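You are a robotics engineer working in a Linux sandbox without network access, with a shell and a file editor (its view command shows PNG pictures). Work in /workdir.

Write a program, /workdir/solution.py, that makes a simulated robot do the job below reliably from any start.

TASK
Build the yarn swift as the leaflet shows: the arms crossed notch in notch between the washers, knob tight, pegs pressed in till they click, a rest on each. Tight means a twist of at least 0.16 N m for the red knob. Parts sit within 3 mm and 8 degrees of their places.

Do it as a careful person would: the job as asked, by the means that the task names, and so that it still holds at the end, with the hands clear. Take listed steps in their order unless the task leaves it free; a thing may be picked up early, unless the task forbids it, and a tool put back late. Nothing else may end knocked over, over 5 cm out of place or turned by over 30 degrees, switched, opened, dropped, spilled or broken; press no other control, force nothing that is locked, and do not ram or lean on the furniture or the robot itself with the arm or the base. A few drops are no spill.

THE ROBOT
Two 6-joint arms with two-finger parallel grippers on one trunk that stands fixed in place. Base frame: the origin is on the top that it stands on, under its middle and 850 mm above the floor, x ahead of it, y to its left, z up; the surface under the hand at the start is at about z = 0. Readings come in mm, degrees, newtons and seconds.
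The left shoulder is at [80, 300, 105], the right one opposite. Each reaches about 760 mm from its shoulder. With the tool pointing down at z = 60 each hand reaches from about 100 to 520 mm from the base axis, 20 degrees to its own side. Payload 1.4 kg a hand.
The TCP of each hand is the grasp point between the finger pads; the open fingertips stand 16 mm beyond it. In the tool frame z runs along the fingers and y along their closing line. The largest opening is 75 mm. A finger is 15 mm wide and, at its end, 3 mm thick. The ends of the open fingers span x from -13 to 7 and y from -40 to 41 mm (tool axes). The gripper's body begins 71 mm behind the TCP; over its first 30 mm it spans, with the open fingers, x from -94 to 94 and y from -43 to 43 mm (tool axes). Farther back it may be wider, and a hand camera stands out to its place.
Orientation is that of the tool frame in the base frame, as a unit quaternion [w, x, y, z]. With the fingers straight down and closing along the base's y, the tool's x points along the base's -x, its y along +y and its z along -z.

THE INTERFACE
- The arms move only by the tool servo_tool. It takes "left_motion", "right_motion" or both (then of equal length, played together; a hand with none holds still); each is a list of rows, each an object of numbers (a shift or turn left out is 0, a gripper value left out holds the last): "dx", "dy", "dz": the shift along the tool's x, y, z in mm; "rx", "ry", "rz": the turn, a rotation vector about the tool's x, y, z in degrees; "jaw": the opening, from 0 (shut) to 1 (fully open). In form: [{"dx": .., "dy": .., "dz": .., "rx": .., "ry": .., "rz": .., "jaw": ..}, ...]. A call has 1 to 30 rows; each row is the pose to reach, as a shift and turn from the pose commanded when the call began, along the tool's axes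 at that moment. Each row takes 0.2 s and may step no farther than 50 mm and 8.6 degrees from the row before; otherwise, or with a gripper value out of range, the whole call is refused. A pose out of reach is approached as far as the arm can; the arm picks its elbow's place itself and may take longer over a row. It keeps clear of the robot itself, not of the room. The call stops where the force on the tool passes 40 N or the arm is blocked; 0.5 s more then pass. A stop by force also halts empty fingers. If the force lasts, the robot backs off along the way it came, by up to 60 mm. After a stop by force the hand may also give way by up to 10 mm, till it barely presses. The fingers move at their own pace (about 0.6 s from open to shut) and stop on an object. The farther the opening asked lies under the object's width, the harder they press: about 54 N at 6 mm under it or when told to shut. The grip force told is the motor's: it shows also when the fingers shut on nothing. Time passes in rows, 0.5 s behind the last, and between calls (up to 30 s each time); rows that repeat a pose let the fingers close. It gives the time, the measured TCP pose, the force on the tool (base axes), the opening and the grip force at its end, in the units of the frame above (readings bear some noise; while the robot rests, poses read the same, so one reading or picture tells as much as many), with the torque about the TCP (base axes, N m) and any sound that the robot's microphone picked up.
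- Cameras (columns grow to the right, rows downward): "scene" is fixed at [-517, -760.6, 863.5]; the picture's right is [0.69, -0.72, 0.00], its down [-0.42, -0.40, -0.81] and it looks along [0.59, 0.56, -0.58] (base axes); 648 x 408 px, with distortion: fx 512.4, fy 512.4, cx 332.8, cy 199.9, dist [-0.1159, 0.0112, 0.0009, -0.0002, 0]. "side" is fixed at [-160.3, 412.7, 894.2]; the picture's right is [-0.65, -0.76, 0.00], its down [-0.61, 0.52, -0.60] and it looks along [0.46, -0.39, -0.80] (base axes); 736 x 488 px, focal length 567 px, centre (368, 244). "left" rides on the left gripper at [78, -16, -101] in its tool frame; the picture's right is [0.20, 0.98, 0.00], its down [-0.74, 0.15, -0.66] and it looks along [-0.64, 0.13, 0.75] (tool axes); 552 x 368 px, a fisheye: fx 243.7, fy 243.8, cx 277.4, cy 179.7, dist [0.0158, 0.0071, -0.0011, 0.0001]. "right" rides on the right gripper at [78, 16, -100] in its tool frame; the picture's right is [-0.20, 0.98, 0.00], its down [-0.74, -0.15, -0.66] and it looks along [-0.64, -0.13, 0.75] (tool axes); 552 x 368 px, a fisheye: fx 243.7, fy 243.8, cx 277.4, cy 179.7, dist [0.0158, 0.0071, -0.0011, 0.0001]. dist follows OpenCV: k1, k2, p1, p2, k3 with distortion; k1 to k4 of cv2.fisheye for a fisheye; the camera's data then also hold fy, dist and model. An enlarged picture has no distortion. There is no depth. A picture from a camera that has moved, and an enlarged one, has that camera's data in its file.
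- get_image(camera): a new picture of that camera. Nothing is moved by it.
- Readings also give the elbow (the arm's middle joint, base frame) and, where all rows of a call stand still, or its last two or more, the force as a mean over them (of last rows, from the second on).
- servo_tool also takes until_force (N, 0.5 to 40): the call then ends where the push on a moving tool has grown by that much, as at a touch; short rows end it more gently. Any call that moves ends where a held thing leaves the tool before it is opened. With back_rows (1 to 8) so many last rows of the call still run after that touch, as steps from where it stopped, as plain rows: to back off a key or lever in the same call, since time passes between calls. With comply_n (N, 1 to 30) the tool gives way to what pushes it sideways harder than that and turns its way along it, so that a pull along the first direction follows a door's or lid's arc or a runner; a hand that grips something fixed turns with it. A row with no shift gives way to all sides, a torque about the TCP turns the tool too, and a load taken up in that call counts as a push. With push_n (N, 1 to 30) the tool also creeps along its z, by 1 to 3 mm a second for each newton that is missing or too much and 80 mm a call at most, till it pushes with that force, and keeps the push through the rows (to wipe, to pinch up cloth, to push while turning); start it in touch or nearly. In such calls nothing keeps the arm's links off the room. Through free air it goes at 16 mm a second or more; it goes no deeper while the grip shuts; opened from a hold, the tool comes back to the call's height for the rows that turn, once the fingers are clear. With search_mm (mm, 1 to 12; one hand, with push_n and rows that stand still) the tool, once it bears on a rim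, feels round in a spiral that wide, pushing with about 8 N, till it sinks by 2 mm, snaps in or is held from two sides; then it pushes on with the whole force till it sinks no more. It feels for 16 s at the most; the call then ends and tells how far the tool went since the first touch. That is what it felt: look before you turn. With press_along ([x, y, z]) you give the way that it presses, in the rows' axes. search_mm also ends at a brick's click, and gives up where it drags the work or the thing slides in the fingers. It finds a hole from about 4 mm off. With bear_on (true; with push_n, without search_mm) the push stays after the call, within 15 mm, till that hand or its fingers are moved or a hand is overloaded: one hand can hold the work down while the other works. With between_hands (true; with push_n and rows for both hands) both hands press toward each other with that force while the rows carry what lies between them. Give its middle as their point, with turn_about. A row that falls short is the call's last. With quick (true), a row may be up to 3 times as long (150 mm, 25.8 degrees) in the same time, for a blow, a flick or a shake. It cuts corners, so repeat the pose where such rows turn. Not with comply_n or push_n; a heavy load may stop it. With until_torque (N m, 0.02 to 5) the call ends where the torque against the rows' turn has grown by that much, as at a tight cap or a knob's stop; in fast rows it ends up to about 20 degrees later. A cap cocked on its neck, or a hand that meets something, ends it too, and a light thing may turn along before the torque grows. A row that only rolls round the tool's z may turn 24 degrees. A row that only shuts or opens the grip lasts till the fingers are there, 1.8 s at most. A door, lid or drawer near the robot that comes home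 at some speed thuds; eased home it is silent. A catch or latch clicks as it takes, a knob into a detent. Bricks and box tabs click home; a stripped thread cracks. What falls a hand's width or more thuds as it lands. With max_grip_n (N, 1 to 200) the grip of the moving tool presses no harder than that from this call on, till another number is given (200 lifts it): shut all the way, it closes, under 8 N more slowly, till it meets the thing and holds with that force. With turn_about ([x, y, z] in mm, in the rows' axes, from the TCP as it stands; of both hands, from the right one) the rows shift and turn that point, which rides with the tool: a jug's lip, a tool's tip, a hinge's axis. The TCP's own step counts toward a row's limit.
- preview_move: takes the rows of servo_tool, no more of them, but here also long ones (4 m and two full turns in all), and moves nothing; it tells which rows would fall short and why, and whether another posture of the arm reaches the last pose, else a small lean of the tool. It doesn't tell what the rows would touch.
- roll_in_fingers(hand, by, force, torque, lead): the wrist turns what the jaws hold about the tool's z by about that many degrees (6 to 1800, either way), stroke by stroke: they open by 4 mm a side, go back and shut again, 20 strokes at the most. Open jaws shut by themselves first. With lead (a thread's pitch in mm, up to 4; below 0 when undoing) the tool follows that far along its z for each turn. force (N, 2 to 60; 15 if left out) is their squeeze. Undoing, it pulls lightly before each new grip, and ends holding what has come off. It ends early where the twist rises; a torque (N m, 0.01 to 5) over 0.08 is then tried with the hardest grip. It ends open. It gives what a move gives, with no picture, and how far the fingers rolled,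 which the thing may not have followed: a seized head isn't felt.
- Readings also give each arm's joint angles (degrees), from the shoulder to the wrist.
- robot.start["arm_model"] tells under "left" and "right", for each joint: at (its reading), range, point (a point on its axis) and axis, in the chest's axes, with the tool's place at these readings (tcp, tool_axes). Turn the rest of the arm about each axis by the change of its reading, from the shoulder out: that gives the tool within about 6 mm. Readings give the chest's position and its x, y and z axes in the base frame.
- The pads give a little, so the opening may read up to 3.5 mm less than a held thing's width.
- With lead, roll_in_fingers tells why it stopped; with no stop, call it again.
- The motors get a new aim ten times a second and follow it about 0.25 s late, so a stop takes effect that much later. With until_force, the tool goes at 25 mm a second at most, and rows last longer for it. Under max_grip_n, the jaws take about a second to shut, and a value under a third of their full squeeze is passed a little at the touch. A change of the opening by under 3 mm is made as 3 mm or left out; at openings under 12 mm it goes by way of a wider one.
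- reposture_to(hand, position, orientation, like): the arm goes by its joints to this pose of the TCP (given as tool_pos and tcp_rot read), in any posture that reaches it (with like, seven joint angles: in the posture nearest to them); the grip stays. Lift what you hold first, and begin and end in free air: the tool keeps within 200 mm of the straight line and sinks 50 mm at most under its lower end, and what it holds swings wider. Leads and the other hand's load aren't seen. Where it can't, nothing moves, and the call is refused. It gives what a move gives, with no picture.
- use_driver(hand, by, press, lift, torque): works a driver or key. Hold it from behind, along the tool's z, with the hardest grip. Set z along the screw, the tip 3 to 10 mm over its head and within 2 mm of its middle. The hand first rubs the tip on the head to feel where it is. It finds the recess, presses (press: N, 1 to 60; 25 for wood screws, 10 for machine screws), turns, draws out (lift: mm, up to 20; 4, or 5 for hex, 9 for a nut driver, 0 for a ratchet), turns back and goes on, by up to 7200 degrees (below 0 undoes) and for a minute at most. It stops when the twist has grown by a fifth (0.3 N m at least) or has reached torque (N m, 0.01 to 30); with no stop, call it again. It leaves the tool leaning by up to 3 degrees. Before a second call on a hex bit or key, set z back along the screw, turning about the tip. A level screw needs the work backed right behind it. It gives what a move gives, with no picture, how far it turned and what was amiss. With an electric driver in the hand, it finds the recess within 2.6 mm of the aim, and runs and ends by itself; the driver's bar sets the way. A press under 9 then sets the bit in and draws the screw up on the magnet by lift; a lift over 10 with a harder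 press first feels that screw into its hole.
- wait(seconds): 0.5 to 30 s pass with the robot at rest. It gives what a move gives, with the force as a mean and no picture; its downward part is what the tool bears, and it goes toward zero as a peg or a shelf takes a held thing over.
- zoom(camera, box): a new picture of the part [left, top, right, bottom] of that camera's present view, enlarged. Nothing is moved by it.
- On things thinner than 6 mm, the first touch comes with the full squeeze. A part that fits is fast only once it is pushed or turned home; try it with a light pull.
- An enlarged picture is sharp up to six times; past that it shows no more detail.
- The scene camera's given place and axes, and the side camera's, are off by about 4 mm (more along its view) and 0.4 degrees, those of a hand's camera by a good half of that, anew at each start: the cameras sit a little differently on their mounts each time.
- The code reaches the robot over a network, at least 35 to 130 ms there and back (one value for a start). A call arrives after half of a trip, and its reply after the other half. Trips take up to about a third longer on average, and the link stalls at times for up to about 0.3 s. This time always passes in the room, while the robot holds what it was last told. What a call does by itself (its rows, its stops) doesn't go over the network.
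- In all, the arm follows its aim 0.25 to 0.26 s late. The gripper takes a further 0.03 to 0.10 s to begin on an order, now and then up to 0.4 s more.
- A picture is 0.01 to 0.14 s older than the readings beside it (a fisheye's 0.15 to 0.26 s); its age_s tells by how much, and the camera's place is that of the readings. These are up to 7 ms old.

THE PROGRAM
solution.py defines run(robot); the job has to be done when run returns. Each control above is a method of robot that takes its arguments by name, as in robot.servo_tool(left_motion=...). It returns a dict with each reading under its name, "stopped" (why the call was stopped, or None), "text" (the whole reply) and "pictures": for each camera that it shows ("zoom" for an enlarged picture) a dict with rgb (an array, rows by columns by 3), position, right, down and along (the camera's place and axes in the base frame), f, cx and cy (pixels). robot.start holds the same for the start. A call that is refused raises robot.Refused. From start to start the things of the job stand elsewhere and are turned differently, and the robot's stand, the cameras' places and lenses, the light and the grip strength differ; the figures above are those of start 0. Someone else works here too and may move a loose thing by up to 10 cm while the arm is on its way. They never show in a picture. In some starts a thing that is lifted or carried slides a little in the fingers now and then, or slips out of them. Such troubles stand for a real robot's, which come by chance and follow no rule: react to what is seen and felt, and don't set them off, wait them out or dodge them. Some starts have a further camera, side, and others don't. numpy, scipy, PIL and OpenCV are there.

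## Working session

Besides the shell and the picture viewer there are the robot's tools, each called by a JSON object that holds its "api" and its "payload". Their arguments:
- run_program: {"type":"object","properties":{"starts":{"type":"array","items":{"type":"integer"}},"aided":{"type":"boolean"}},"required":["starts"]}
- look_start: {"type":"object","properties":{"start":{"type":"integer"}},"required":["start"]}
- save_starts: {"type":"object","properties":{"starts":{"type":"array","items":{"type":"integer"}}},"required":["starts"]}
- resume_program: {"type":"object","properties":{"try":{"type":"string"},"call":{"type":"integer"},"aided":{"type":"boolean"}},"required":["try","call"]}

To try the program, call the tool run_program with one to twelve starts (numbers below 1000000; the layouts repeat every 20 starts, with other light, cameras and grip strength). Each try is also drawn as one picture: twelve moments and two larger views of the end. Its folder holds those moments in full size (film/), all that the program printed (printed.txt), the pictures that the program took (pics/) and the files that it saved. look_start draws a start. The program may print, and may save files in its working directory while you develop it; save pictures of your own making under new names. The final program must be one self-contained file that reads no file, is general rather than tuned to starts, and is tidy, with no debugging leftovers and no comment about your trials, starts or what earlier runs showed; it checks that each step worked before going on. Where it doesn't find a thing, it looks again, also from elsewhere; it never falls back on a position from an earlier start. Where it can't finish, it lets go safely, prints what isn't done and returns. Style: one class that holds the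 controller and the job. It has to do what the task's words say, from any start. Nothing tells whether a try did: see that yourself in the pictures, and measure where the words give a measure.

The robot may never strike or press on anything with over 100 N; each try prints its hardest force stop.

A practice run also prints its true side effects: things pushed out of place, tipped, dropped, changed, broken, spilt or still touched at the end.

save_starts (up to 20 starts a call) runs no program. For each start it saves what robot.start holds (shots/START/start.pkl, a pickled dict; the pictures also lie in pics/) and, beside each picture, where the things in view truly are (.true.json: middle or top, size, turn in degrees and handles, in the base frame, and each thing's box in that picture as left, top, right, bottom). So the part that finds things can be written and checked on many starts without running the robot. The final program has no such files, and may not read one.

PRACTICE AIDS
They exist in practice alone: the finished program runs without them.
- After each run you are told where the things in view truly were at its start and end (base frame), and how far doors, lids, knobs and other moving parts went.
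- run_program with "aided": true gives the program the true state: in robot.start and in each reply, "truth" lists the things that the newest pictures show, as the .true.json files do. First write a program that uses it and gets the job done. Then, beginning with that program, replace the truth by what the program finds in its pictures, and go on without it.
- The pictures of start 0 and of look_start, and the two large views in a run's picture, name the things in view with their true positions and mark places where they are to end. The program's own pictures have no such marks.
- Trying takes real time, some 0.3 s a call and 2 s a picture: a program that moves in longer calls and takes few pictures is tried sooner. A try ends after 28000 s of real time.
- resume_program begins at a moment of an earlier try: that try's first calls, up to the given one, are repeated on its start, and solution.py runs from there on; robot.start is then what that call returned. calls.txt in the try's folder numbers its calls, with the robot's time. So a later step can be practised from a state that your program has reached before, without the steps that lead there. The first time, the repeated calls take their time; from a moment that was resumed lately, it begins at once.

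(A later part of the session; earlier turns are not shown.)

```bash
cd /workdir; python3 -c "
import json,glob,pickle
ab={'swift base':'B','dark swift arm':'D','pale swift arm':'P','nylon washer':'w','yarn rest':'r','swift peg':'p','red knob':'K','peg board':'PB','arm board':'AB'}
for i in range(20):
    s=pickle.load(open(f'shots/{i}/start.pkl','rb'))
    sc=s['pictures']['scene']; sd=s['pictures'].get('side')
    print('==',i, sc['position'].round(), sc['f'], sc['rgb'].shape[:2], (sd['position'].round(), sd['f'], sd['rgb'].shape[:2]) if sd else None, s['pictures']['left']['f'],s['pictures']['left']['rgb'].shape[:2],s['pictures']['left'].get('model'))
    al={}
    for f in glob.glob(f'shots/{i}/pics/*.true.json'):
        for o in json.load(open(f))['things']:
            al[(ab.get(o['name'],o['name']),)+tuple(int(x) for x in o['centre'][:2])]=o
    print('  ',' '.join(f'{k[0]}({k[1]},{k[2]}'+(f',{o[\"yaw\"]:.0f}' if k[0] in ('D','P','PB','AB') else '')+')' for k,o in sorted(al.items())))
"
```

```text
== 0 [-517. -761.  864.] 512.4 (408, 648) (array([-160.,  413.,  894.]), 567.1, (488, 736)) 243.7 (368, 552) fisheye
   AB(305,285,-90) B(285,-20) D(320,285,-90) K(235,195) P(395,285,-90) PB(305,-322,-90) p(345,-418) p(345,-354) p(345,-290) p(345,-226) r(258,-409) r(265,-354) r(265,-290) r(265,-226) w(251,373) w(254,288)
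== 1 [-178. -663.  700.] 467.2 (408, 648) (array([ 83., 678., 788.]), 499.7, (488, 736)) 243.7 (368, 552) fisheye
   AB(305,285,-90) B(285,-20) D(320,285,-90) K(235,195) P(395,285,-90) PB(305,-322,-90) p(345,-418) p(345,-354) p(345,-290) p(345,-226) r(265,-418) r(265,-354) r(265,-290) r(265,-226) w(223,273) w(235,375)
== 2 [-279. -874.  957.] 512.4 (408, 648) (array([ -61.,  351., 1367.]), 670.4, (488, 736)) 243.7 (368, 552) fisheye
   AB(305,285,-90) B(285,-20) D(305,289,-90) K(235,195) P(395,285,-90) PB(305,-322,-90) p(345,-418) p(345,-354) p(345,-290) p(345,-226) r(265,-354) r(265,-290) r(265,-226) r(275,-418) w(235,375) w(247,277)
== 3 [-286.  539. 1209.] 512.4 (408, 648) (array([-43., 718., 680.]), 538.0, (488, 736)) 243.7 (368, 552) fisheye
   AB(305,285,-90) B(280,-25) D(320,285,-90) K(235,195) P(395,285,-90) PB(302,-323,-93) p(337,-421) p(340,-357) p(344,-293) p(348,-229) r(257,-416) r(261,-352) r(264,-288) r(268,-224) w(235,285) w(235,360)
== 4 [-475. -820.  864.] 512.4 (408, 648) (array([-380., 1266., 1076.]), 670.4, (488, 736)) 243.7 (368, 552) fisheye
   AB(305,285,-90) B(274,-35) D(320,285,-90) K(218,197) P(395,285,-90) PB(305,-322,-90) p(345,-418) p(345,-354) p(345,-290) p(345,-226) r(247,-292) r(247,-214) r(265,-418) r(265,-354) w(235,285) w(235,375)
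== 5 [-137.  659. 1210.] 512.4 (408, 648) (array([-328., -744., 1086.]), 670.4, (488, 736)) 243.7 (368, 552) fisheye
   AB(306,285,-89) B(285,-20) D(321,285,-89) K(237,194) P(396,286,-89) PB(305,-322,-90) p(345,-418) p(345,-354) p(345,-290) p(345,-226) r(265,-354) r(265,-290) r(280,-434) r(284,-227) w(225,352) w(236,284)
== 6 [-124. -766. 1132.] 512.4 (408, 648) (array([-266.,  563., 1202.]), 670.4, (488, 736)) 243.7 (368, 552) fisheye
   AB(305,285,-90) B(285,-20) D(321,300,-93) K(235,195) P(395,285,-90) PB(305,-322,-90) p(345,-418) p(345,-354) p(345,-290) p(345,-226) r(265,-418) r(265,-354) r(265,-226) r(281,-296) w(229,340) w(235,285)
== 7 [-258.  571. 1206.] 512.4 (408, 648) (array([-149., -785., 1122.]), 670.4, (488, 736)) 243.7 (368, 552) fisheye
   AB(305,285,-90) B(275,-21) D(320,285,-90) K(222,184) P(395,285,-90) PB(305,-322,-90) p(345,-418) p(345,-354) p(345,-290) p(345,-226) r(265,-418) r(265,-354) r(265,-290) r(265,-226) w(230,348) w(235,285)
== 8 [-77. 915. 998.] 512.4 (408, 648) (array([557., 631., 775.]), 484.7, (488, 736)) 243.7 (368, 552) fisheye
   AB(305,285,-90) B(276,-35) D(320,285,-90) K(235,195) P(395,285,-90) PB(305,-322,-90) p(345,-418) p(345,-354) p(345,-290) p(345,-226) r(265,-418) r(265,-354) r(265,-290) r(265,-226) w(235,375) w(250,274)
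== 9 [-131. -550.  846.] 444.8 (408, 648) (array([-491., 1131., 1170.]), 670.4, (488, 736)) 243.7 (368, 552) fisheye
   AB(305,285,-90) B(285,-20) D(320,285,-90) K(235,195) P(395,285,-90) PB(292,-325,-88) p(329,-227) p(331,-291) p(334,-355) p(336,-419) r(249,-231) r(251,-295) r(254,-358) r(256,-422) w(235,285) w(235,375)
== 10 [-56. 503. 896.] 428.4 (408, 648) (array([-366., 1051.,  544.]), 670.4, (488, 736)) 243.7 (368, 552) fisheye
   AB(305,285,-90) B(270,-30) D(320,285,-90) K(235,195) P(395,285,-90) PB(305,-322,-90) p(345,-418) p(345,-354) p(345,-290) p(345,-226) r(265,-418) r(265,-354) r(265,-290) r(265,-226) w(235,285) w(251,347)
== 11 [-110.  474.  894.] 433.9 (408, 648) (array([-342., 1060.,  559.]), 670.4, (488, 736)) 243.7 (368, 552) fisheye
   AB(305,285,-90) B(279,-22) D(320,285,-90) K(235,195) P(395,285,-90) PB(303,-328,-87) p(337,-230) p(341,-294) p(344,-358) p(348,-422) r(257,-234) r(261,-298) r(264,-362) r(268,-426) w(235,285) w(252,370)
== 12 [-307. -868.  956.] 512.4 (408, 648) (array([-781., 1261.,  561.]), 670.4, (488, 736)) 243.7 (368, 552) fisheye
   AB(305,285,-90) B(273,-29) D(320,285,-90) K(248,198) P(395,285,-90) PB(305,-322,-90) p(345,-418) p(345,-354) p(345,-290) p(345,-226) r(265,-418) r(265,-354) r(265,-290) r(265,-226) w(235,285) w(239,366)
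== 13 [106. 561. 902.] 403.3 (408, 648) (array([-295., -885.,  945.]), 670.4, (488, 736)) 243.7 (368, 552) fisheye
   AB(305,285,-90) B(285,-20) D(320,285,-90) K(235,195) P(395,285,-90) PB(305,-322,-90) p(345,-418) p(345,-354) p(345,-290) p(345,-226) r(265,-418) r(265,-354) r(265,-290) r(265,-226) w(235,285) w(244,334)
== 14 [-230.  563. 1224.] 512.4 (408, 648) (array([ 169., -752., 1224.]), 651.3, (488, 736)) 243.7 (368, 552) fisheye
   AB(305,285,-90) B(285,-20) D(320,285,-90) K(224,208) P(395,285,-90) PB(303,-324,-91) p(341,-420) p(343,-356) p(344,-292) p(345,-229) r(261,-419) r(263,-355) r(264,-291) r(266,-227) w(235,285) w(242,358)
== 15 [-40. 489. 913.] 427.1 (408, 648) (array([  36., -754., 1204.]), 670.4, (488, 736)) 243.7 (368, 552) fisheye
   AB(305,285,-90) B(283,-34) D(320,285,-90) K(235,195) P(395,285,-90) PB(304,-322,-89) p(342,-225) p(343,-289) p(344,-353) p(345,-417) r(262,-226) r(263,-290) r(264,-354) r(265,-418) w(231,332) w(235,285)
== 16 [-338. -948.  845.] 512.4 (408, 648) (array([-519.,  994.,  382.]), 670.4, (488, 736)) 243.7 (368, 552) fisheye
   AB(305,285,-90) B(285,-20) D(320,285,-90) K(235,195) P(395,285,-90) PB(301,-326,-83) p(328,-225) p(336,-289) p(344,-352) p(353,-416) r(248,-236) r(257,-299) r(265,-363) r(273,-426) w(235,285) w(235,375)
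== 17 [ -92. -673.  750.] 436.2 (408, 648) (array([-93., 951., 962.]), 670.4, (488, 736)) 243.7 (368, 552) fisheye
   AB(305,285,-90) B(285,-20) D(320,285,-90) K(235,195) P(395,285,-90) PB(305,-322,-90) p(345,-418) p(345,-354) p(345,-290) p(345,-226) r(265,-418) r(265,-354) r(265,-290) r(265,-226) w(218,278) w(235,375)
== 18 [607. 593. 786.] 389.5 (408, 648) (array([ -89.,  336., 1369.]), 670.4, (488, 736)) 243.7 (368, 552) fisheye
   AB(305,285,-90) B(278,-30) D(320,285,-90) K(235,195) P(395,285,-90) PB(296,-317,-86) p(329,-219) p(333,-283) p(338,-346) p(343,-410) r(249,-225) r(254,-289) r(258,-352) r(263,-416) w(216,351) w(235,285)
== 19 [-241.  578. 1215.] 512.4 (408, 648) (array([-110., -666.,  762.]), 553.7, (488, 736)) 243.7 (368, 552) fisheye
   AB(305,285,-90) B(282,-33) D(320,285,-90) K(238,184) P(395,285,-90) PB(291,-323,-90) p(330,-419) p(330,-355) p(331,-291) p(331,-227) r(250,-354) r(251,-290) r(251,-226) r(262,-428) w(235,285) w(243,394)
```

```bash
cd /workdir; python3 -c "
import cv2,numpy as np
for k in range(2):
  ims=[]
  for i in range(k*10,k*10+9):
    im=cv2.imread(f'shots/{i}/pics/000_scene.png'); im=cv2.resize(im,(640,420)); cv2.putText(im,str(i),(5,30),0,1,(0,0,255),2); ims.append(im)
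  cv2.imwrite(f'/tmp/m{k}.png',np.vstack([np.hstack(ims[j*3:j*3+3]) for j in range(3)]))
"
```

```text
(no output)
```

View /tmp/m0.png

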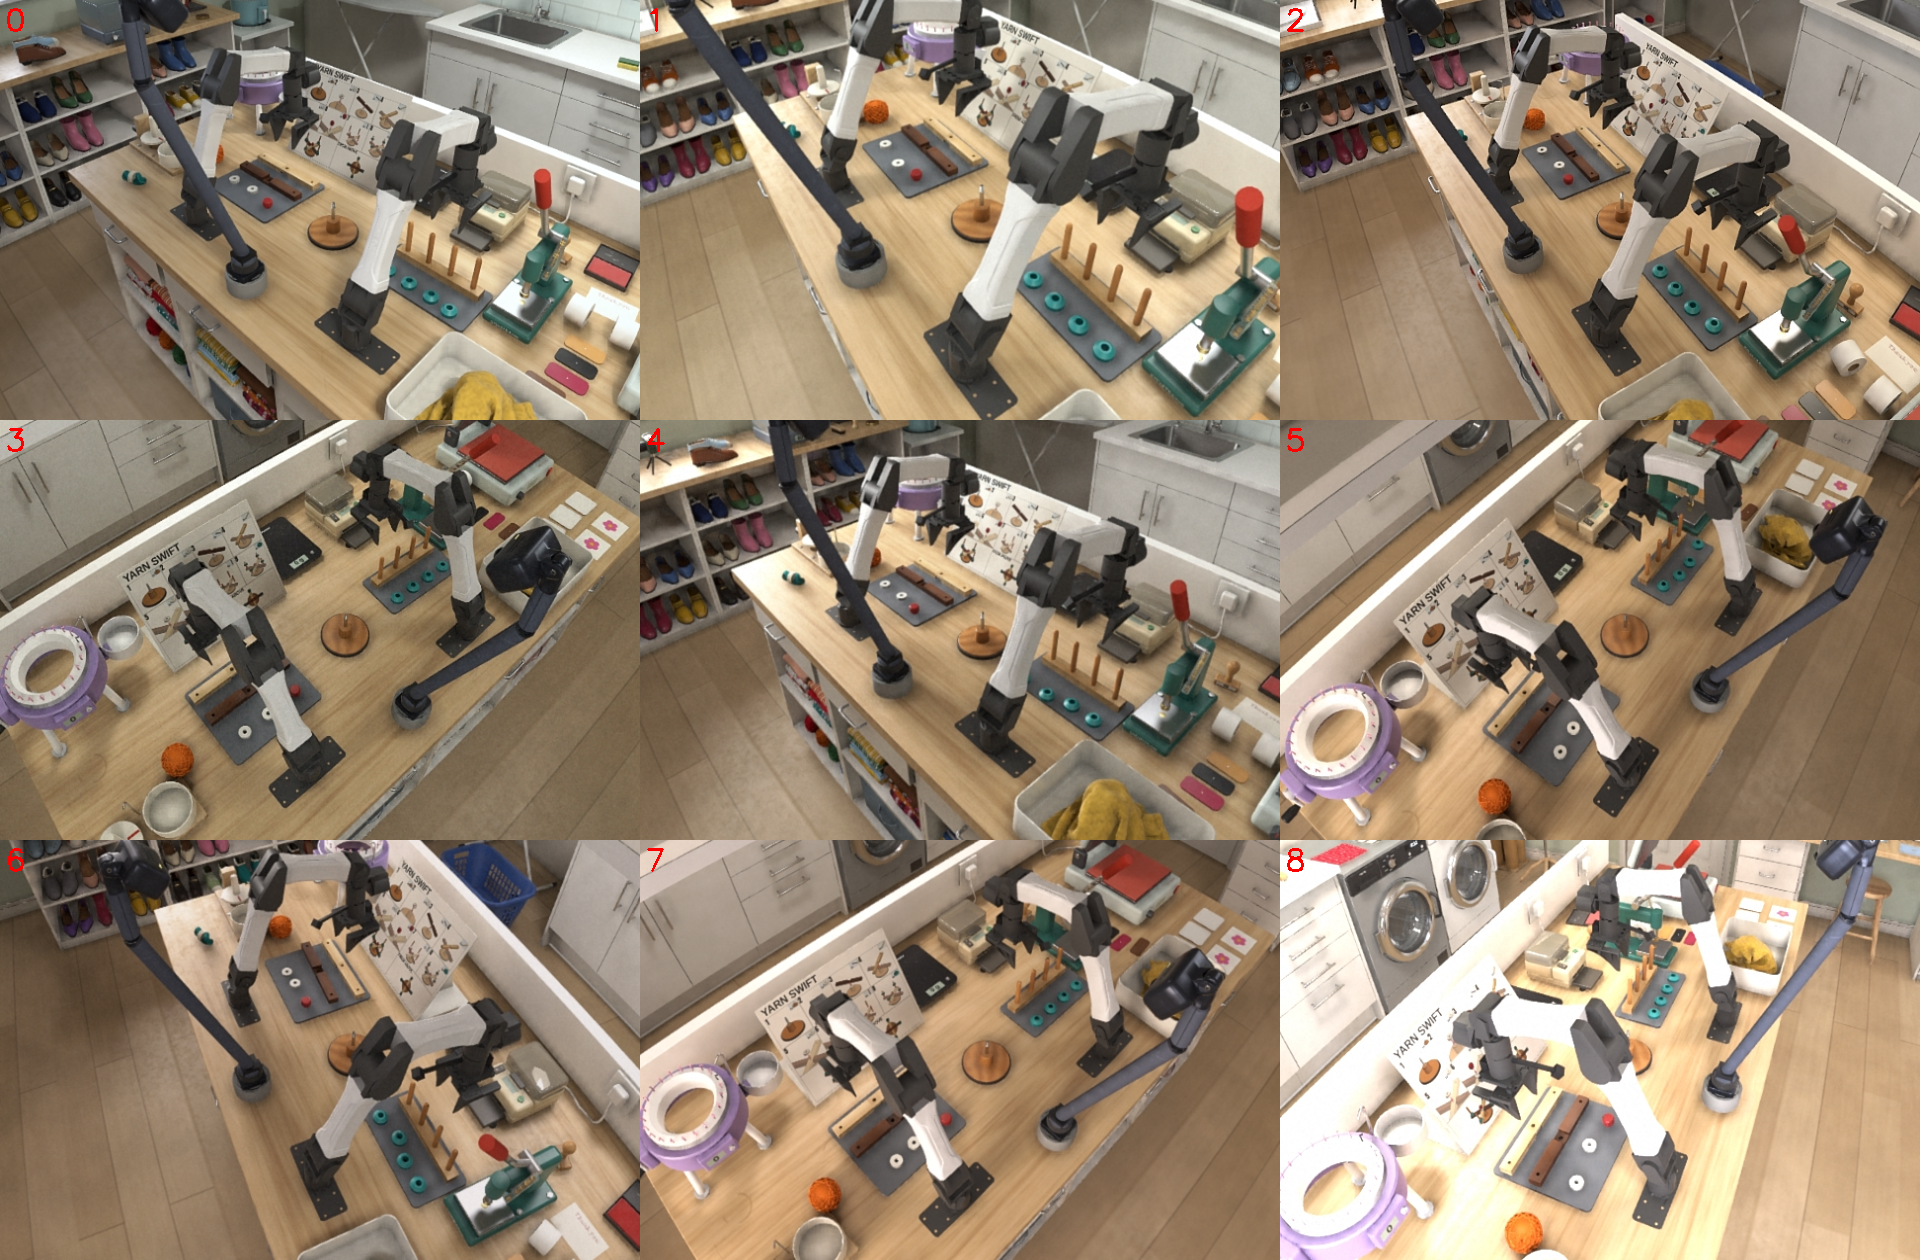

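```bash
cd /workdir; mkdir -p dev; cat > dev/common.py <<'EOF'
import numpy as np, cv2, pickle, time
from scipy.spatial.transform import Rotation as Rot

def q2R(q):
    return Rot.from_quat([q[1],q[2],q[3],q[0]]).as_matrix()
DOWN=np.array([[-1.,0,0],[0,1,0],[0,0,-1]])
def Rz(a): return Rot.from_euler('z',a,degrees=True).as_matrix()
def Ry(a): return Rot.from_euler('y',a,degrees=True).as_matrix()
def Rx(a): return Rot.from_euler('x',a,degrees=True).as_matrix()
class Ctl:
    def __init__(s,robot):
        s.r=robot; s.last=robot.start
        s.cmd={h:(np.array(s.last[h+'_tool_pos'],float),q2R(s.last[h+'_tcp_rot'])) for h in('left','right')}
    def pose(s,h): return np.array(s.last[h+'_tool_pos'],float),q2R(s.last[h+'_tcp_rot'])
    def rows(s,h,p,R,jaw=None,step=30,astep=8,hold=0):
        p0,R0=s.cmd[h]
        d=R0.T@(np.array(p)-p0); rv=Rot.from_matrix(R0.T@R).as_rotvec(degrees=True)
        n=int(max(1,np.ceil(np.linalg.norm(d)/step),np.ceil(np.linalg.norm(rv)/astep)))
        rows=[]
        for i in list(range(1,n+1))+[n]*hold:
            a=i/n
            row=dict(zip(('dx','dy','dz','rx','ry','rz'),[float(x) for x in list(d*a)+list(rv*a)]))
            if jaw is not None: row['jaw']=jaw
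            rows.append(row)
        return rows
    def move(s,h,p,R,jaw=None,step=30,hold=0,astep=8,**kw):
        rows=s.rows(h,p,R,jaw,step,astep,hold)
        s.last=s.r.servo_tool(**{h+'_motion':rows},**kw)
        s.cmd[h]=(np.array(p,float),R)
        pp,RR=s.pose(h)
        print(h,'cmd',np.round(p,1),'err',np.round(pp-p,1),'rot',np.round(Rot.from_matrix(RR@R.T).as_rotvec(degrees=True),1),'F',s.last[h+'_force'],'stop',s.last['stopped'],list(s.last.get('pictures',{})))
        return s.last
EOF
cat dev/common.py > solution.py; cat >> solution.py <<'EOF'
def run(robot):
    c=Ctl(robot)
    r=c.move('left',[260,420,250],DOWN)
    print(r['text']); print({k:v for k,v in r.items() if k not in('text','pictures')})
    r=robot.get_image(camera='side')
    print(r['text']); print(list(r))
    for b in [[20,50,180,200],[130,40,290,190],[60,150,220,320],[160,130,320,280],[340,220,440,305],[130,270,360,460],[410,100,560,240]]:
        r=robot.zoom(camera='side',box=b)
        print({k:(v.shape if k=='rgb' else v) for k,v in r['pictures']['zoom'].items()})
    print(r['text'])
    r=c.move('left',[380,285,200],DOWN)
    r=robot.get_image(camera='left')
    print(r['text'])
    r=robot.zoom(camera='left',box=[150,0,400,180])
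    print({k:(v.shape if k=='rgb' else v) for k,v in r['pictures']['zoom'].items()})
EOF
```

```text
(no output)
```

{"api": "run_program", "payload": {"starts": [0], "aided": true}}

```text
start 0: the program ran to its end; ended at 4 s after 12 calls; force stops 0; side effects: none; picture: runs/002_start0/film.png
truly, at the start (base frame, mm): swift base middle [285.0, -20.0, 50.0], turned 0.0 degrees; dark swift arm middle [320.0, 285.0, 17.0], turned -90.0 degrees; nylon washer middle [251.0, 373.0, 13.0], turned -90.0 degrees; yarn rest middle [265.0, -226.0, 16.0], turned -90.0 degrees; yarn rest middle [265.0, -290.0, 16.0], turned -90.0 degrees; pale swift arm middle [395.0, 285.0, 17.0], turned -90.0 degrees; nylon washer middle [254.0, 288.0, 13.0], turned -18.0 degrees; yarn rest middle [265.0, -354.0, 16.0], turned -90.0 degrees; yarn rest middle [258.0, -409.0, 16.0], turned -15.0 degrees; swift peg middle [345.0, -226.0, 67.0], turned -90.0 degrees; swift peg middle [345.0, -290.0, 67.0], turned -90.0 degrees; swift peg middle [345.0, -354.0, 67.0], turned -90.0 degrees; swift peg middle [345.0, -418.0, 67.0], turned -90.0 degrees; red knob middle [235.0, 195.0, 20.0], turned -90.0 degrees; peg board middle [305.0, -322.0, 14.0], turned -90.0 degrees; arm board middle [305.0, 285.0, 4.0], turned -90.0 degrees
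truly, at the end (base frame, mm): swift base middle [285.0, -20.0, 50.0], turned 0.0 degrees; dark swift arm middle [320.0, 285.0, 17.0], turned -90.0 degrees; nylon washer middle [251.0, 373.0, 13.0], turned -90.0 degrees; yarn rest middle [265.0, -226.0, 16.0], turned -90.0 degrees; yarn rest middle [265.0, -290.0, 16.0], turned -90.0 degrees; pale swift arm middle [395.0, 285.0, 17.0], turned -90.0 degrees; nylon washer middle [254.0, 288.0, 13.0], turned -18.0 degrees; yarn rest middle [265.0, -354.0, 16.0], turned -90.0 degrees; yarn rest middle [258.0, -409.0, 16.0], turned -15.0 degrees; swift peg middle [345.0, -226.0, 67.0], turned -90.0 degrees; swift peg middle [345.0, -290.0, 67.0], turned -90.0 degrees; swift peg middle [345.0, -354.0, 67.0], turned -90.0 degrees; swift peg middle [345.0, -418.0, 67.0], turned -90.0 degrees; red knob middle [235.0, 195.0, 20.0], turned -90.0 degrees; peg board middle [305.0, -322.0, 14.0], turned -90.0 degrees; yarn swift leaflet middle [600.0, 208.0, 133.0], turned -90.0 degrees
: [305.0, -322.0, 14.0], 'size': [280.0, 150.0, 28.0], 'yaw': -90.0, 'tilt': 0, 'foot_top_z': [0.0, 28.0]}, {'name': 'arm board', 'centre': [305.0, 285.0, 4.0], 'size': [280.0, 250.0, 8.0], 'yaw': -90.0, 'tilt': 0, 'foot_top_z': [0.0, 8.0]}]}
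taken
['stopped', 'text', 'taken', 'truth', 'pictures']
{'position': array([-160.3,  412.7,  894.2]), 'right': array([-0.6481, -0.7616,  0.    ]), 'down': array([-0.6101,  0.5192, -0.5984]), 'along': array([ 0.4557, -0.3878, -0.8012]), 'f': 1844.8, 'cx': 1197.2, 'cy': 631.1, 'age_s': 0.047, 'rgb': (488, 736, 3)}
{'position': array([-160.3,  412.7,  894.2]), 'right': array([-0.6481, -0.7616,  0.    ]), 'down': array([-0.6101,  0.5192, -0.5984]), 'along': array([ 0.4557, -0.3878, -0.8012]), 'f': 1844.8, 'cx': 882.0, 'cy': 663.7, 'age_s': 0.034, 'rgb': (488, 736, 3)}
{'position': array([-160.3,  412.7,  894.2]), 'right': array([-0.6481, -0.7616,  0.    ]), 'down': array([-0.6101,  0.5192, -0.5984]), 'along': array([ 0.4557, -0.3878, -0.8012]), 'f': 1627.8, 'cx': 1022.5, 'cy': 269.8, 'age_s': 0.034, 'rgb': (488, 736, 3)}
{'position': array([-160.3,  412.7,  894.2]), 'right': array([-0.6481, -0.7616,  0.    ]), 'down': array([-0.6101,  0.5192, -0.5984]), 'along': array([ 0.4557, -0.3878, -0.8012]), 'f': 1844.8, 'cx': 784.4, 'cy': 370.9, 'age_s': 0.044, 'rgb': (488, 736, 3)}
{'position': array([-160.3,  412.7,  894.2]), 'right': array([-0.6481, -0.7616,  0.    ]), 'down': array([-0.6101,  0.5192, -0.5984]), 'along': array([ 0.4557, -0.3878, -0.8012]), 'f': 3255.6, 'cx': 241.7, 'cy': 137.8, 'age_s': 0.03, 'rgb': (488, 736, 3)}
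{'position': array([-160.3,  412.7,  894.2]), 'right': array([-0.6481, -0.7616,  0.    ]), 'down': array([-0.6101,  0.5192, -0.5984]), 'along': array([ 0.4557, -0.3878, -0.8012]), 'f': 1456.4, 'cx': 683.9, 'cy': -66.8, 'age_s': 0.04, 'rgb': (488, 736, 3)}
{'position': array([-160.3,  412.7,  894.2]), 'right': array([-0.6481, -0.7616,  0.    ]), 'down': array([-0.6101,  0.5192, -0.5984]), 'along': array([ 0.4557, -0.3878, -0.8012]), 'f': 1976.6, 'cx': -39.8, 'cy': 501.9, 'age_s': 0.04, 'rgb': (488, 736, 3)}
3.49 times; it has an f, cx and cy of its own
left cmd [380 285 200] err [ 54.7 -45.2 -68.8] rot [-0.7 -0.6 -0.7] F [-8.6, 1.3, -3.4] stop None []
taken
{'position': array([355.4, 224.8, 231.4]), 'right': array([-0.1958,  0.9805, -0.018 ]), 'down': array([0.7286, 0.1578, 0.6666]), 'along': array([ 0.6564,  0.1174, -0.7452]), 'f': 396.4, 'cx': 282.3, 'cy': 474.7, 'age_s': 0.222, 'rgb': (552, 552, 3)}
```

```bash
cd /workdir; ls -R runs/002_start0; cat runs/002_start0/calls.txt; cut -c1-900 runs/002_start0/printed.txt | head -30
```

```text
runs/002_start0:
calls.txt
film
film.png
pics
printed.txt
solution.py

runs/002_start0/film:
00_0s.png
01_0s.png
02_0s.png
03_0s.png
04_0s.png
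05_0s.png
06_4s.png
07_4s.png
08_4s.png
09_4s.png
10_4s.png
11_4s.png

runs/002_start0/pics:
000_left.json
000_left.png
000_right.json
000_right.png
000_scene.json
000_scene.png
000_side.json
000_side.png
002_side.json
002_side.png
003_zoom.json
003_zoom.png
004_zoom.json
004_zoom.png
005_zoom.json
005_zoom.png
006_zoom.json
006_zoom.png
007_zoom.json
007_zoom.png
008_zoom.json
008_zoom.png
009_zoom.json
009_zoom.png
011_left.json
011_left.png
012_zoom.json
012_zoom.png
1 1.4 s servo_tool
2 1.5 s get_image
3 1.6 s zoom
4 1.8 s zoom
5 1.9 s zoom
6 2.0 s zoom
7 2.1 s zoom
8 2.2 s zoom
9 2.3 s zoom
10 4.1 s servo_tool
11 4.2 s get_image
12 4.3 s zoom
left cmd [260 420 250] err [ 88.1 -75.8 -79.4] rot [-0.3 -0.8  0.6] F [4.6, -0.2, 2.3] stop None []
t: 1.4
left_tool_pos: [348.1, 344.2, 170.6]
left_tcp_rot: [0.007, -0.005, 1.0, -0.003]
left_force: [4.6, -0.2, 2.3]
left_ft_torque: [-0.03, -0.06, 0.05]
left_width: 75.0
left_grasp_force: 0.1
left_joint angles: [-7.8, 14.2, 0.0, 78.0, 87.0, 89.6, -7.2]
left_elbow: [144.0, 311.0, 360.9]
left hand out of reach, approached as far as the arm can: row 4 (row 4: joint 4 at its end (1 is at the shoulder); short by 20.0 mm and 0.0 degrees)
right_tool_pos: [397.9, -293.9, 125.5]
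right_tcp_rot: [-0.005, 0.001, 1.0, 0.007]
right_force: [0.3, 0.0, -0.6]
right_ft_torque: [-0.04, -0.01, -0.05]
right_width: 75.0
right_grasp_force: 0.1
right_joint angles: [0.6, 25.3, 0.0, 73.6, 81.7, 89.2, 0.7]
right_elbow: [193.2, -299.0, 344.1]
left joints allow a turn about the tool's z of: [110.0, -130.0]
chest position: [0.0, -0.2, 105.1]
chest axes: [[1.0, 0.0, 0.0], [0.0, 1.0, 0.0], [0.0, 0.0, 1.0]]
{'stopped': None, 't': 1.4, 'left_tool_pos': [348.1, 344.2, 170.6], 'left_tcp_rot': [0.007, -0.005, 1.0, -0.003], 'left_force': [4.6, -0.2, 2.3], 'left_ft_torque': [-0.03, -0.06, 0.05], 'left_width': 75.0, 'left_grasp_force': 0.1, 'left_joint angles': [-7.8, 14.2, 0.0, 78.0, 87.0, 89.6, -7.2], 'left_elbow': [144.0, 311.0, 360.9], 'left hand out of reach, approached as far as the arm can': 'row 4 (row 4: joint 4 at its end (1 is at the shoulder); short by 20.0 mm and 0.0 degrees)', 'right_tool_pos': [397.9, -293.9, 125.5], 'right_tcp_rot': [-0.005, 0.001, 1.0, 0.007], 'right_force': [0.3, 0.0, -0.6], 'right_ft_torque': [-0.04, -0.01, -0.05], 'right_width': 75.0, 'right_grasp_force': 0.1, 'right_joint angles': [0.6, 25.3, 0.0, 73.6, 81.7, 89.2, 0.7], 'right_elbow': [193.2, -299.0, 344.1], "left joints allow a turn about the tool's z of": [110.0, -130.0], 'chest position': [0.0, -0.2, 105.1
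taken
['stopped', 'text', 'taken', 'truth', 'pictures']
{'position': array([-160.3,  412.7,  894.2]), 'right': array([-0.6481, -0.7616,  0.    ]), 'down': array([-0.6101,  0.5192, -0.5984]), 'along': array([ 0.4557, -0.3878, -0.8012]), 'f': 1844.8, 'cx': 1197.2, 'cy': 631.1, 'age_s': 0.047, 'rgb': (488, 736, 3)}
{'position': array([-160.3,  412.7,  894.2]), 'right': array([-0.6481, -0.7616,  0.    ]), 'down': array([-0.6101,  0.5192, -0.5984]), 'along': array([ 0.4557, -0.3878, -0.8012]), 'f': 1844.8, 'cx': 882.0, 'cy': 663.7, 'age_s': 0.034, 'rgb': (488, 736, 3)}
{'position': array([-160.3,  412.7,  894.2]), 'right': array([-0.6481, -0.7616,  0.    ]), 'down': array([-0.6101,  0.5192, -0.5984]), 'along': array([ 0.4557, -0.3878, -0.8012]), 'f': 1627.8, 'cx': 1022.5, 'cy': 269.8, 'age_s': 0.034, 'rgb': (488, 736, 3)}
{'position': array([-160.3,  412.7,  894.2]), 'right': array([-0.6481, -0.7616,  0.    ]), 'down': array([-0.6101,  0.5192, -0.5984]), 'along': array([ 0.4557, -0.3878, -0.8012]), 'f': 1844.8, 'cx': 784.4, 'cy': 370.9, 'age_s': 0.044, 'rgb': (488, 736, 3)}
{'position': array([-160.3,  412.7,  894.2]), 'right': array([-0.6481, -0.7616,  0.    ]), 'down': array([-0.6101,  0.5192, -0.5984]), 'along': array([ 0.4557, -0.3878, -0.8012]), 'f': 3255.6, 'cx': 241.7, 'cy': 137.8, 'age_s': 0.03, 'rgb': (488, 736, 3)}
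```

View /workdir/runs/002_start0/film.png

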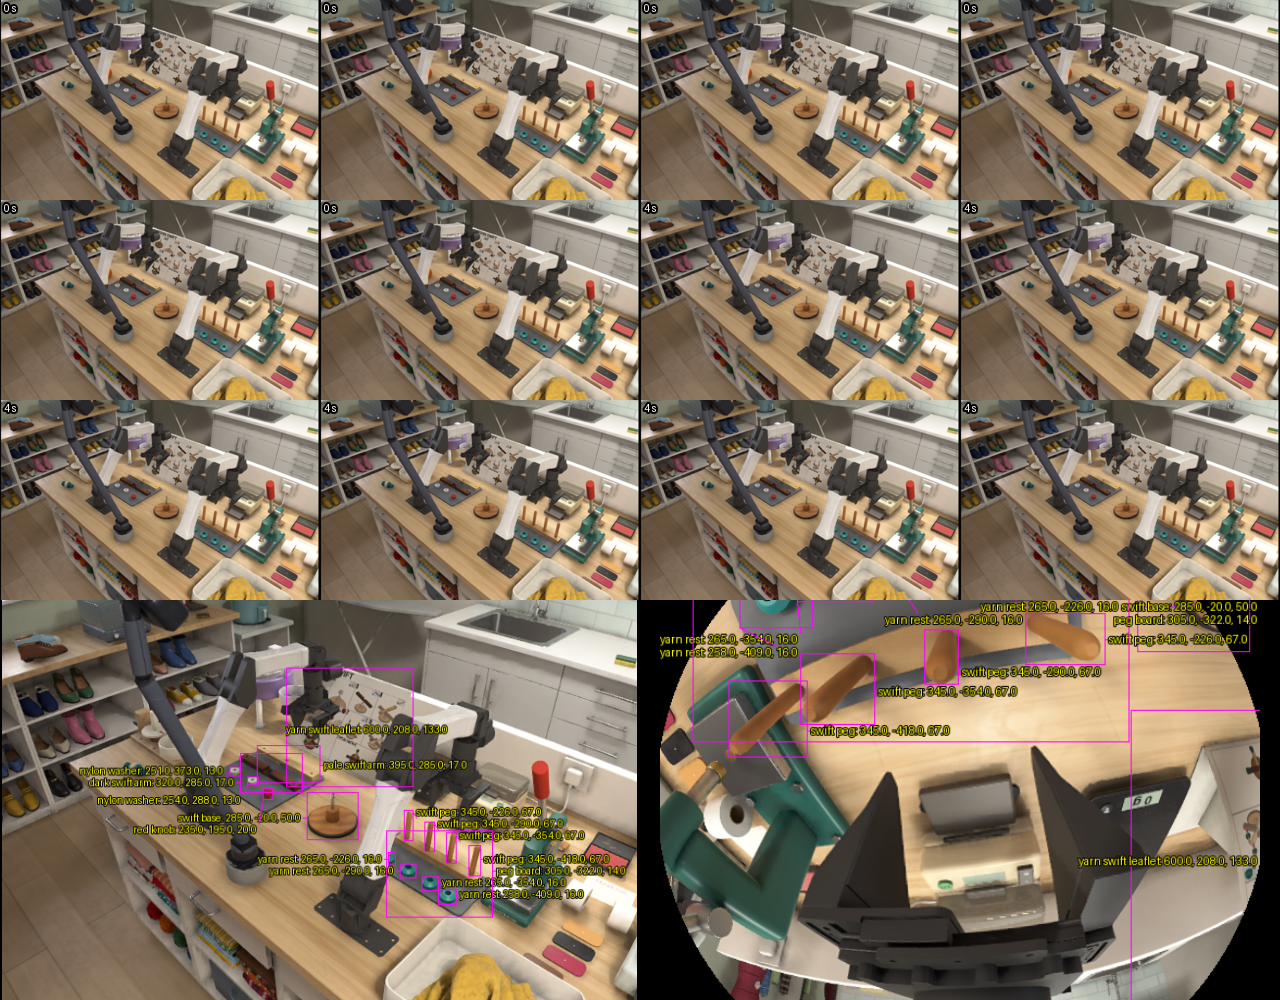

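```bash
cd /workdir; python3 -c "
import cv2,numpy as np
p='runs/002_start0/pics/'
ims=[cv2.imread(p+f'{i:03d}_zoom.png') for i in (3,4,5,6)]
cv2.imwrite('/tmp/a.png',np.vstack([np.hstack(ims[:2]),np.hstack(ims[2:])]))
ims=[cv2.imread(p+f'{i:03d}_zoom.png') for i in (7,8,9)]+[cv2.resize(cv2.imread(p+'011_left.png'),(736,488))]
cv2.imwrite('/tmp/b.png',np.vstack([np.hstack(ims[:2]),np.hstack(ims[2:])]))
"
```

```text
(no output)
```

View /tmp/a.png

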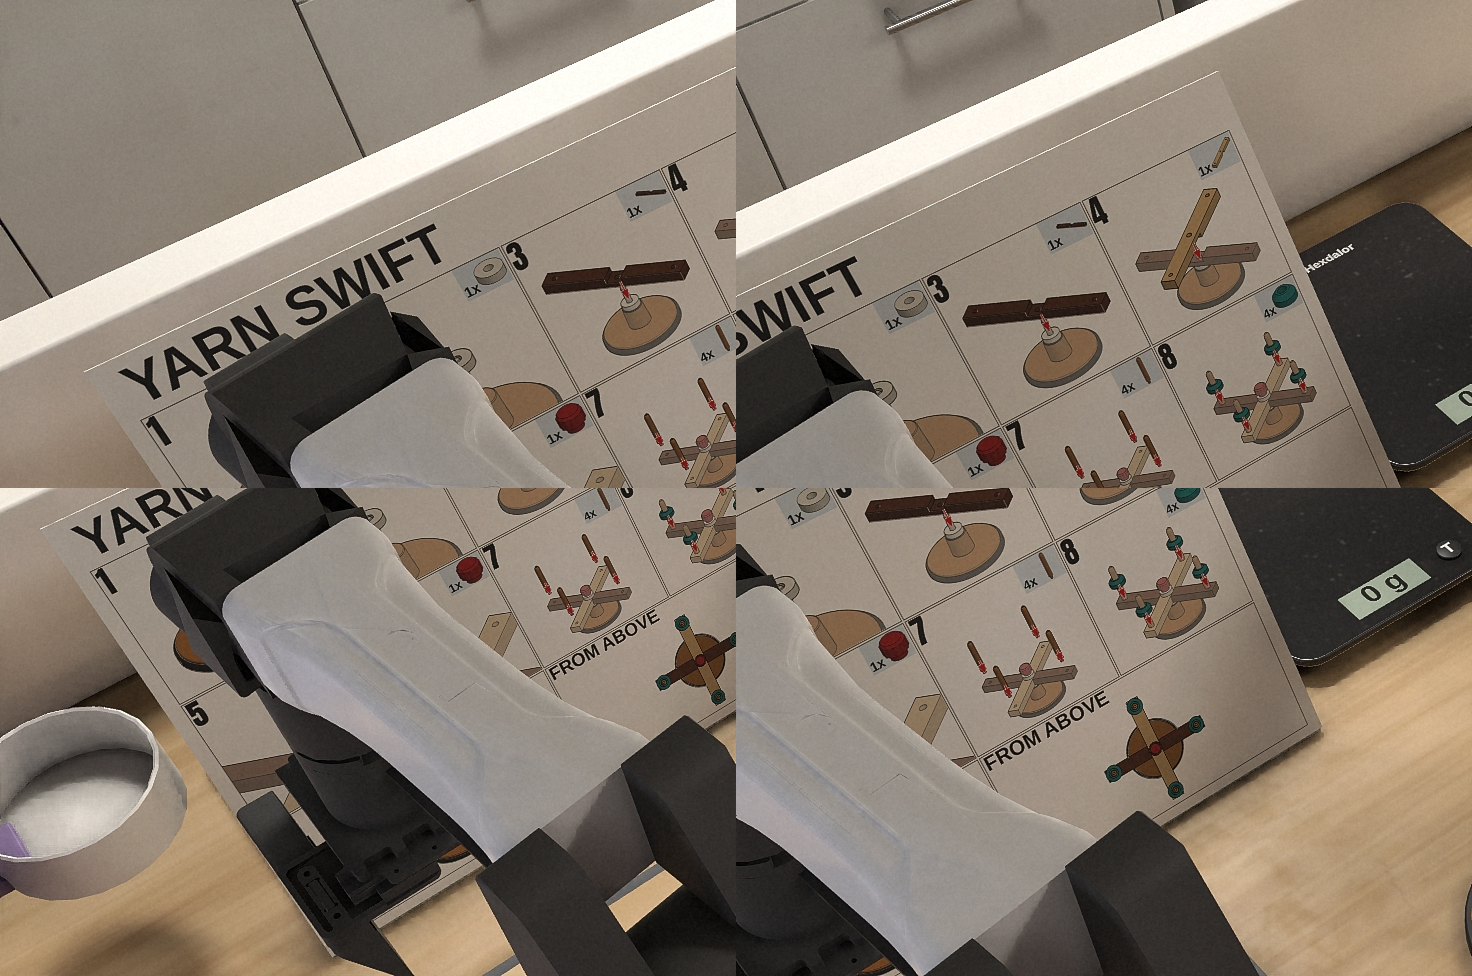

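View /tmp/b.png

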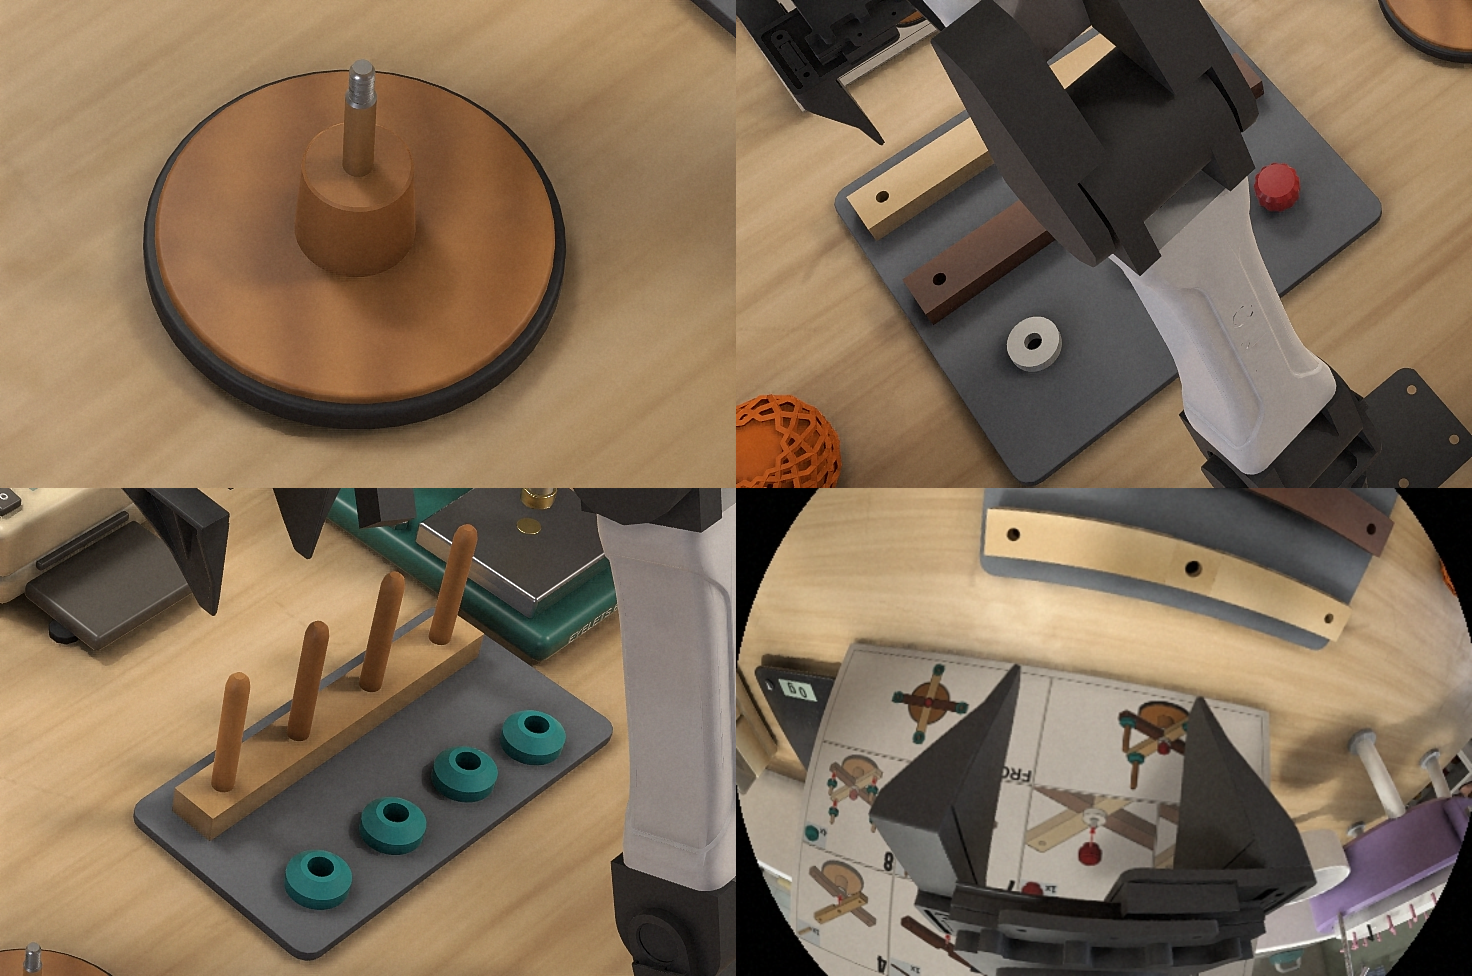

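```bash
cd /workdir
cat >> dev/common.py <<'EOF'

class Kin:
    J=[0,1,3,4,5,6]
    def __init__(s,start,h):
        m=start['arm_model'][h]
        s.at=np.array(m['at'])[s.J]; s.rng=np.array(m['range'])[s.J]
        s.pt=np.array(m['point'])[s.J]+np.array(start['chest position']); s.ax=np.array(m['axis'])[s.J]
        s.ax/=np.linalg.norm(s.ax,axis=1)[:,None]
        s.p0=np.array(m['tcp'])+np.array(start['chest position']); U,_,V=np.linalg.svd(np.array(m['tool_axes']).T); s.R0=U@V
    def fk(s,q,jac=False):
        R=np.eye(3); t=np.zeros(3); ax=[]; pt=[]
        for i in range(6):
            ax.append(R@s.ax[i]); pt.append(R@s.pt[i]+t)
            Ri=cv2.Rodrigues(s.ax[i]*np.radians(q[i]-s.at[i]))[0]
            t=t+R@(s.pt[i]-Ri@s.pt[i]); R=R@Ri
        p=R@s.p0+t; Rt=R@s.R0
        if not jac: return p,Rt
        ax=np.array(ax); pt=np.array(pt)
        return p,Rt,np.vstack([np.cross(ax,p-pt).T,ax.T]),pt
    def ik(s,p,R,q=None):
        q=s.at.copy() if q is None else np.array(q,float)
        for it in range(60):
            pp,RR,J,_=s.fk(q,True)
            e=np.r_[p-pp,cv2.Rodrigues(R@RR.T)[0].ravel()]
            if np.abs(e[:3]).max()<1e-3 and np.abs(e[3:]).max()<1e-5: return q,True
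            W=np.r_[1,1,1,200,200,200]
            dq=np.degrees(np.linalg.solve((J.T*W**2)@J+25*np.eye(6),(J.T*W**2)@e))
            q=q+dq*min(1,20/np.abs(dq).max())
        return q,False
    def margin(s,p,R):
        q,ok=s.ik(np.array(p,float),R)
        return (np.minimum(q-s.rng[:,0],s.rng[:,1]-q).min() if ok else -99),q
EOF
cat > /tmp/k.py <<'EOF'
import sys; sys.path.insert(0,'/workdir/dev')
from common import *
s=pickle.load(open('/workdir/shots/0/start.pkl','rb'))
k=Kin(s,'left')
print(k.fk(np.array([-7.8, 14.2, 78.0, 87.0, 89.6, -7.2])))
for tilt in (0,10,20,30,45,60,90):
  print('tilt',tilt)
  for r in (100,150,200,250,300,350,400,450,500,550,600):
    zs=[z for z in range(0,500,5) if k.margin([60+r,300,z],Ry(-tilt)@DOWN)[0]>0]
    print('  ',r,(min(zs),max(zs)) if zs else None,end='')
  print()
EOF
python3 /tmp/k.py
```

```text
(array([348.31296521, 343.66742584, 170.63689574]), array([[-0.99983927, -0.01032449,  0.01465707],
       [-0.01039879,  0.99993342, -0.0050023 ],
       [-0.01460445, -0.00515391, -0.99988007]]))
tilt 0
   100 (0, 145)   150 (0, 165)   200 (0, 175)   250 (0, 175)   300 (0, 165)   350 (0, 145)   400 (0, 110)   450 (0, 50)   500 None   550 None   600 None
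tilt 10
   100 (0, 165)   150 (0, 195)   200 (0, 210)   250 (0, 215)   300 (0, 210)   350 (0, 195)   400 (0, 170)   450 (0, 125)   500 (0, 45)   550 None   600 None
tilt 20
   100 (0, 190)   150 (0, 225)   200 (0, 250)   250 (0, 255)   300 (0, 255)   350 (0, 250)   400 (0, 225)   450 (0, 195)   500 (0, 135)   550 (0, 25)   600 None
tilt 30
   100 (0, 225)   150 (0, 265)   200 (0, 290)   250 (0, 300)   300 (0, 305)   350 (0, 300)   400 (0, 280)   450 (0, 250)   500 (0, 200)   550 (0, 130)   600 (0, 10)
tilt 45
   100 (65, 290)   150 (0, 330)   200 (0, 360)   250 (0, 370)   300 (0, 375)   350 (0, 370)   400 (0, 355)   450 (0, 330)   500 (0, 290)   550 (0, 240)   600 (0, 170)
tilt 60
   100 (155, 370)   150 (100, 410)   200 (35, 435)   250 (20, 445)   300 (0, 450)   350 (0, 440)   400 (0, 425)   450 (0, 400)   500 (0, 370)   550 (0, 330)   600 (0, 280)
tilt 90
   100 (305, 495)   150 (275, 495)   200 (220, 495)   250 (150, 495)   300 (140, 495)   350 (85, 495)   400 (75, 495)   450 (55, 495)   500 (20, 495)   550 (0, 485)   600 (0, 445)
```

```bash
cd /workdir; cat >> dev/common.py <<'EOF'

BASE={'left':np.array([60.,300]),'right':np.array([60.,-300])}
def ori(yaw,tilt=0):
    return Rz(yaw)@Ry(-tilt)@DOWN
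def radial(h,p):
    d=np.array(p[:2])-BASE[h]; return np.degrees(np.arctan2(d[1],d[0]))
def slim(r): return {k:v for k,v in r.items() if k not in('text','pictures','truth','arm_model')}
EOF
cat dev/common.py > solution.py; cat >> solution.py <<'EOF'
def run(robot):
    c=Ctl(robot); log=[]
    K={h:Kin(robot.start,h) for h in BASE}
    def go(h,p,yaw,tilt,zoom=None):
        R=ori(yaw,tilt); m,q=K[h].margin(p,R)
        if m<1: print('skip',p,yaw,tilt,m); return
        r=c.move(h,p,R,hold=1)
        im=robot.get_image(camera=h)['pictures'][h]
        e=dict(h=h,cmd=(p,R),r=slim(r),im=im,z=[])
        for b in zoom or []: e['z'].append(robot.zoom(camera=h,box=b)['pictures']['zoom'])
        log.append(e)
    go('left',[330,290,150],0,10)
    go('left',[250,290,150],0,10)
    go('left',[250,290,100],0,10)
    go('left',[250,290,70],0,0)
    go('left',[250,290,70],0,20)
    go('left',[250,290,70],-40,20)
    go('left',[250,250,90],-90,20)
    go('left',[320,270,80],-90,20)
    go('left',[320,270,80],-90,0)
    go('left',[300,290,100],0,0)
    go('left',[300,290,100],60,15)
    go('left',[250,400,150],20,30)
    for b in [[20,110,180,250],[110,90,230,200],[60,190,220,320],[160,130,320,280]]:
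        robot.zoom(camera='side',box=b)
    go('left',[260,200,160],-20,20)
    go('left',[260,60,160],-50,20)
    go('left',[285,-20,160],-55,20,[[200,0,380,180]])
    go('left',[285,-20,130],-55,20,[[200,0,380,180]])
    go('left',[285,-20,130],-55,10)
    go('left',[285,-20,135],-100,25)
    go('left',[285,-20,135],-10,25)
    go('left',[260,60,160],-50,20)
    go('left',[260,250,160],-10,20)
    go('right',[330,-290,170],0,15)
    go('right',[260,-290,170],0,15)
    go('right',[260,-320,150],0,30,[[200,0,380,180]])
    go('right',[260,-200,170],20,15)
    go('right',[285,-20,160],50,20,[[200,0,380,180]])
    go('right',[285,-20,130],50,0,[[200,0,380,180]])
    go('right',[285,-20,130],0,0)
    go('right',[285,-20,130],100,0)
    go('right',[285,-20,135],50,35)
    go('right',[260,-200,170],20,15)
    pickle.dump(log,open('log.pkl','wb'))
EOF
```

```text
(no output)
```

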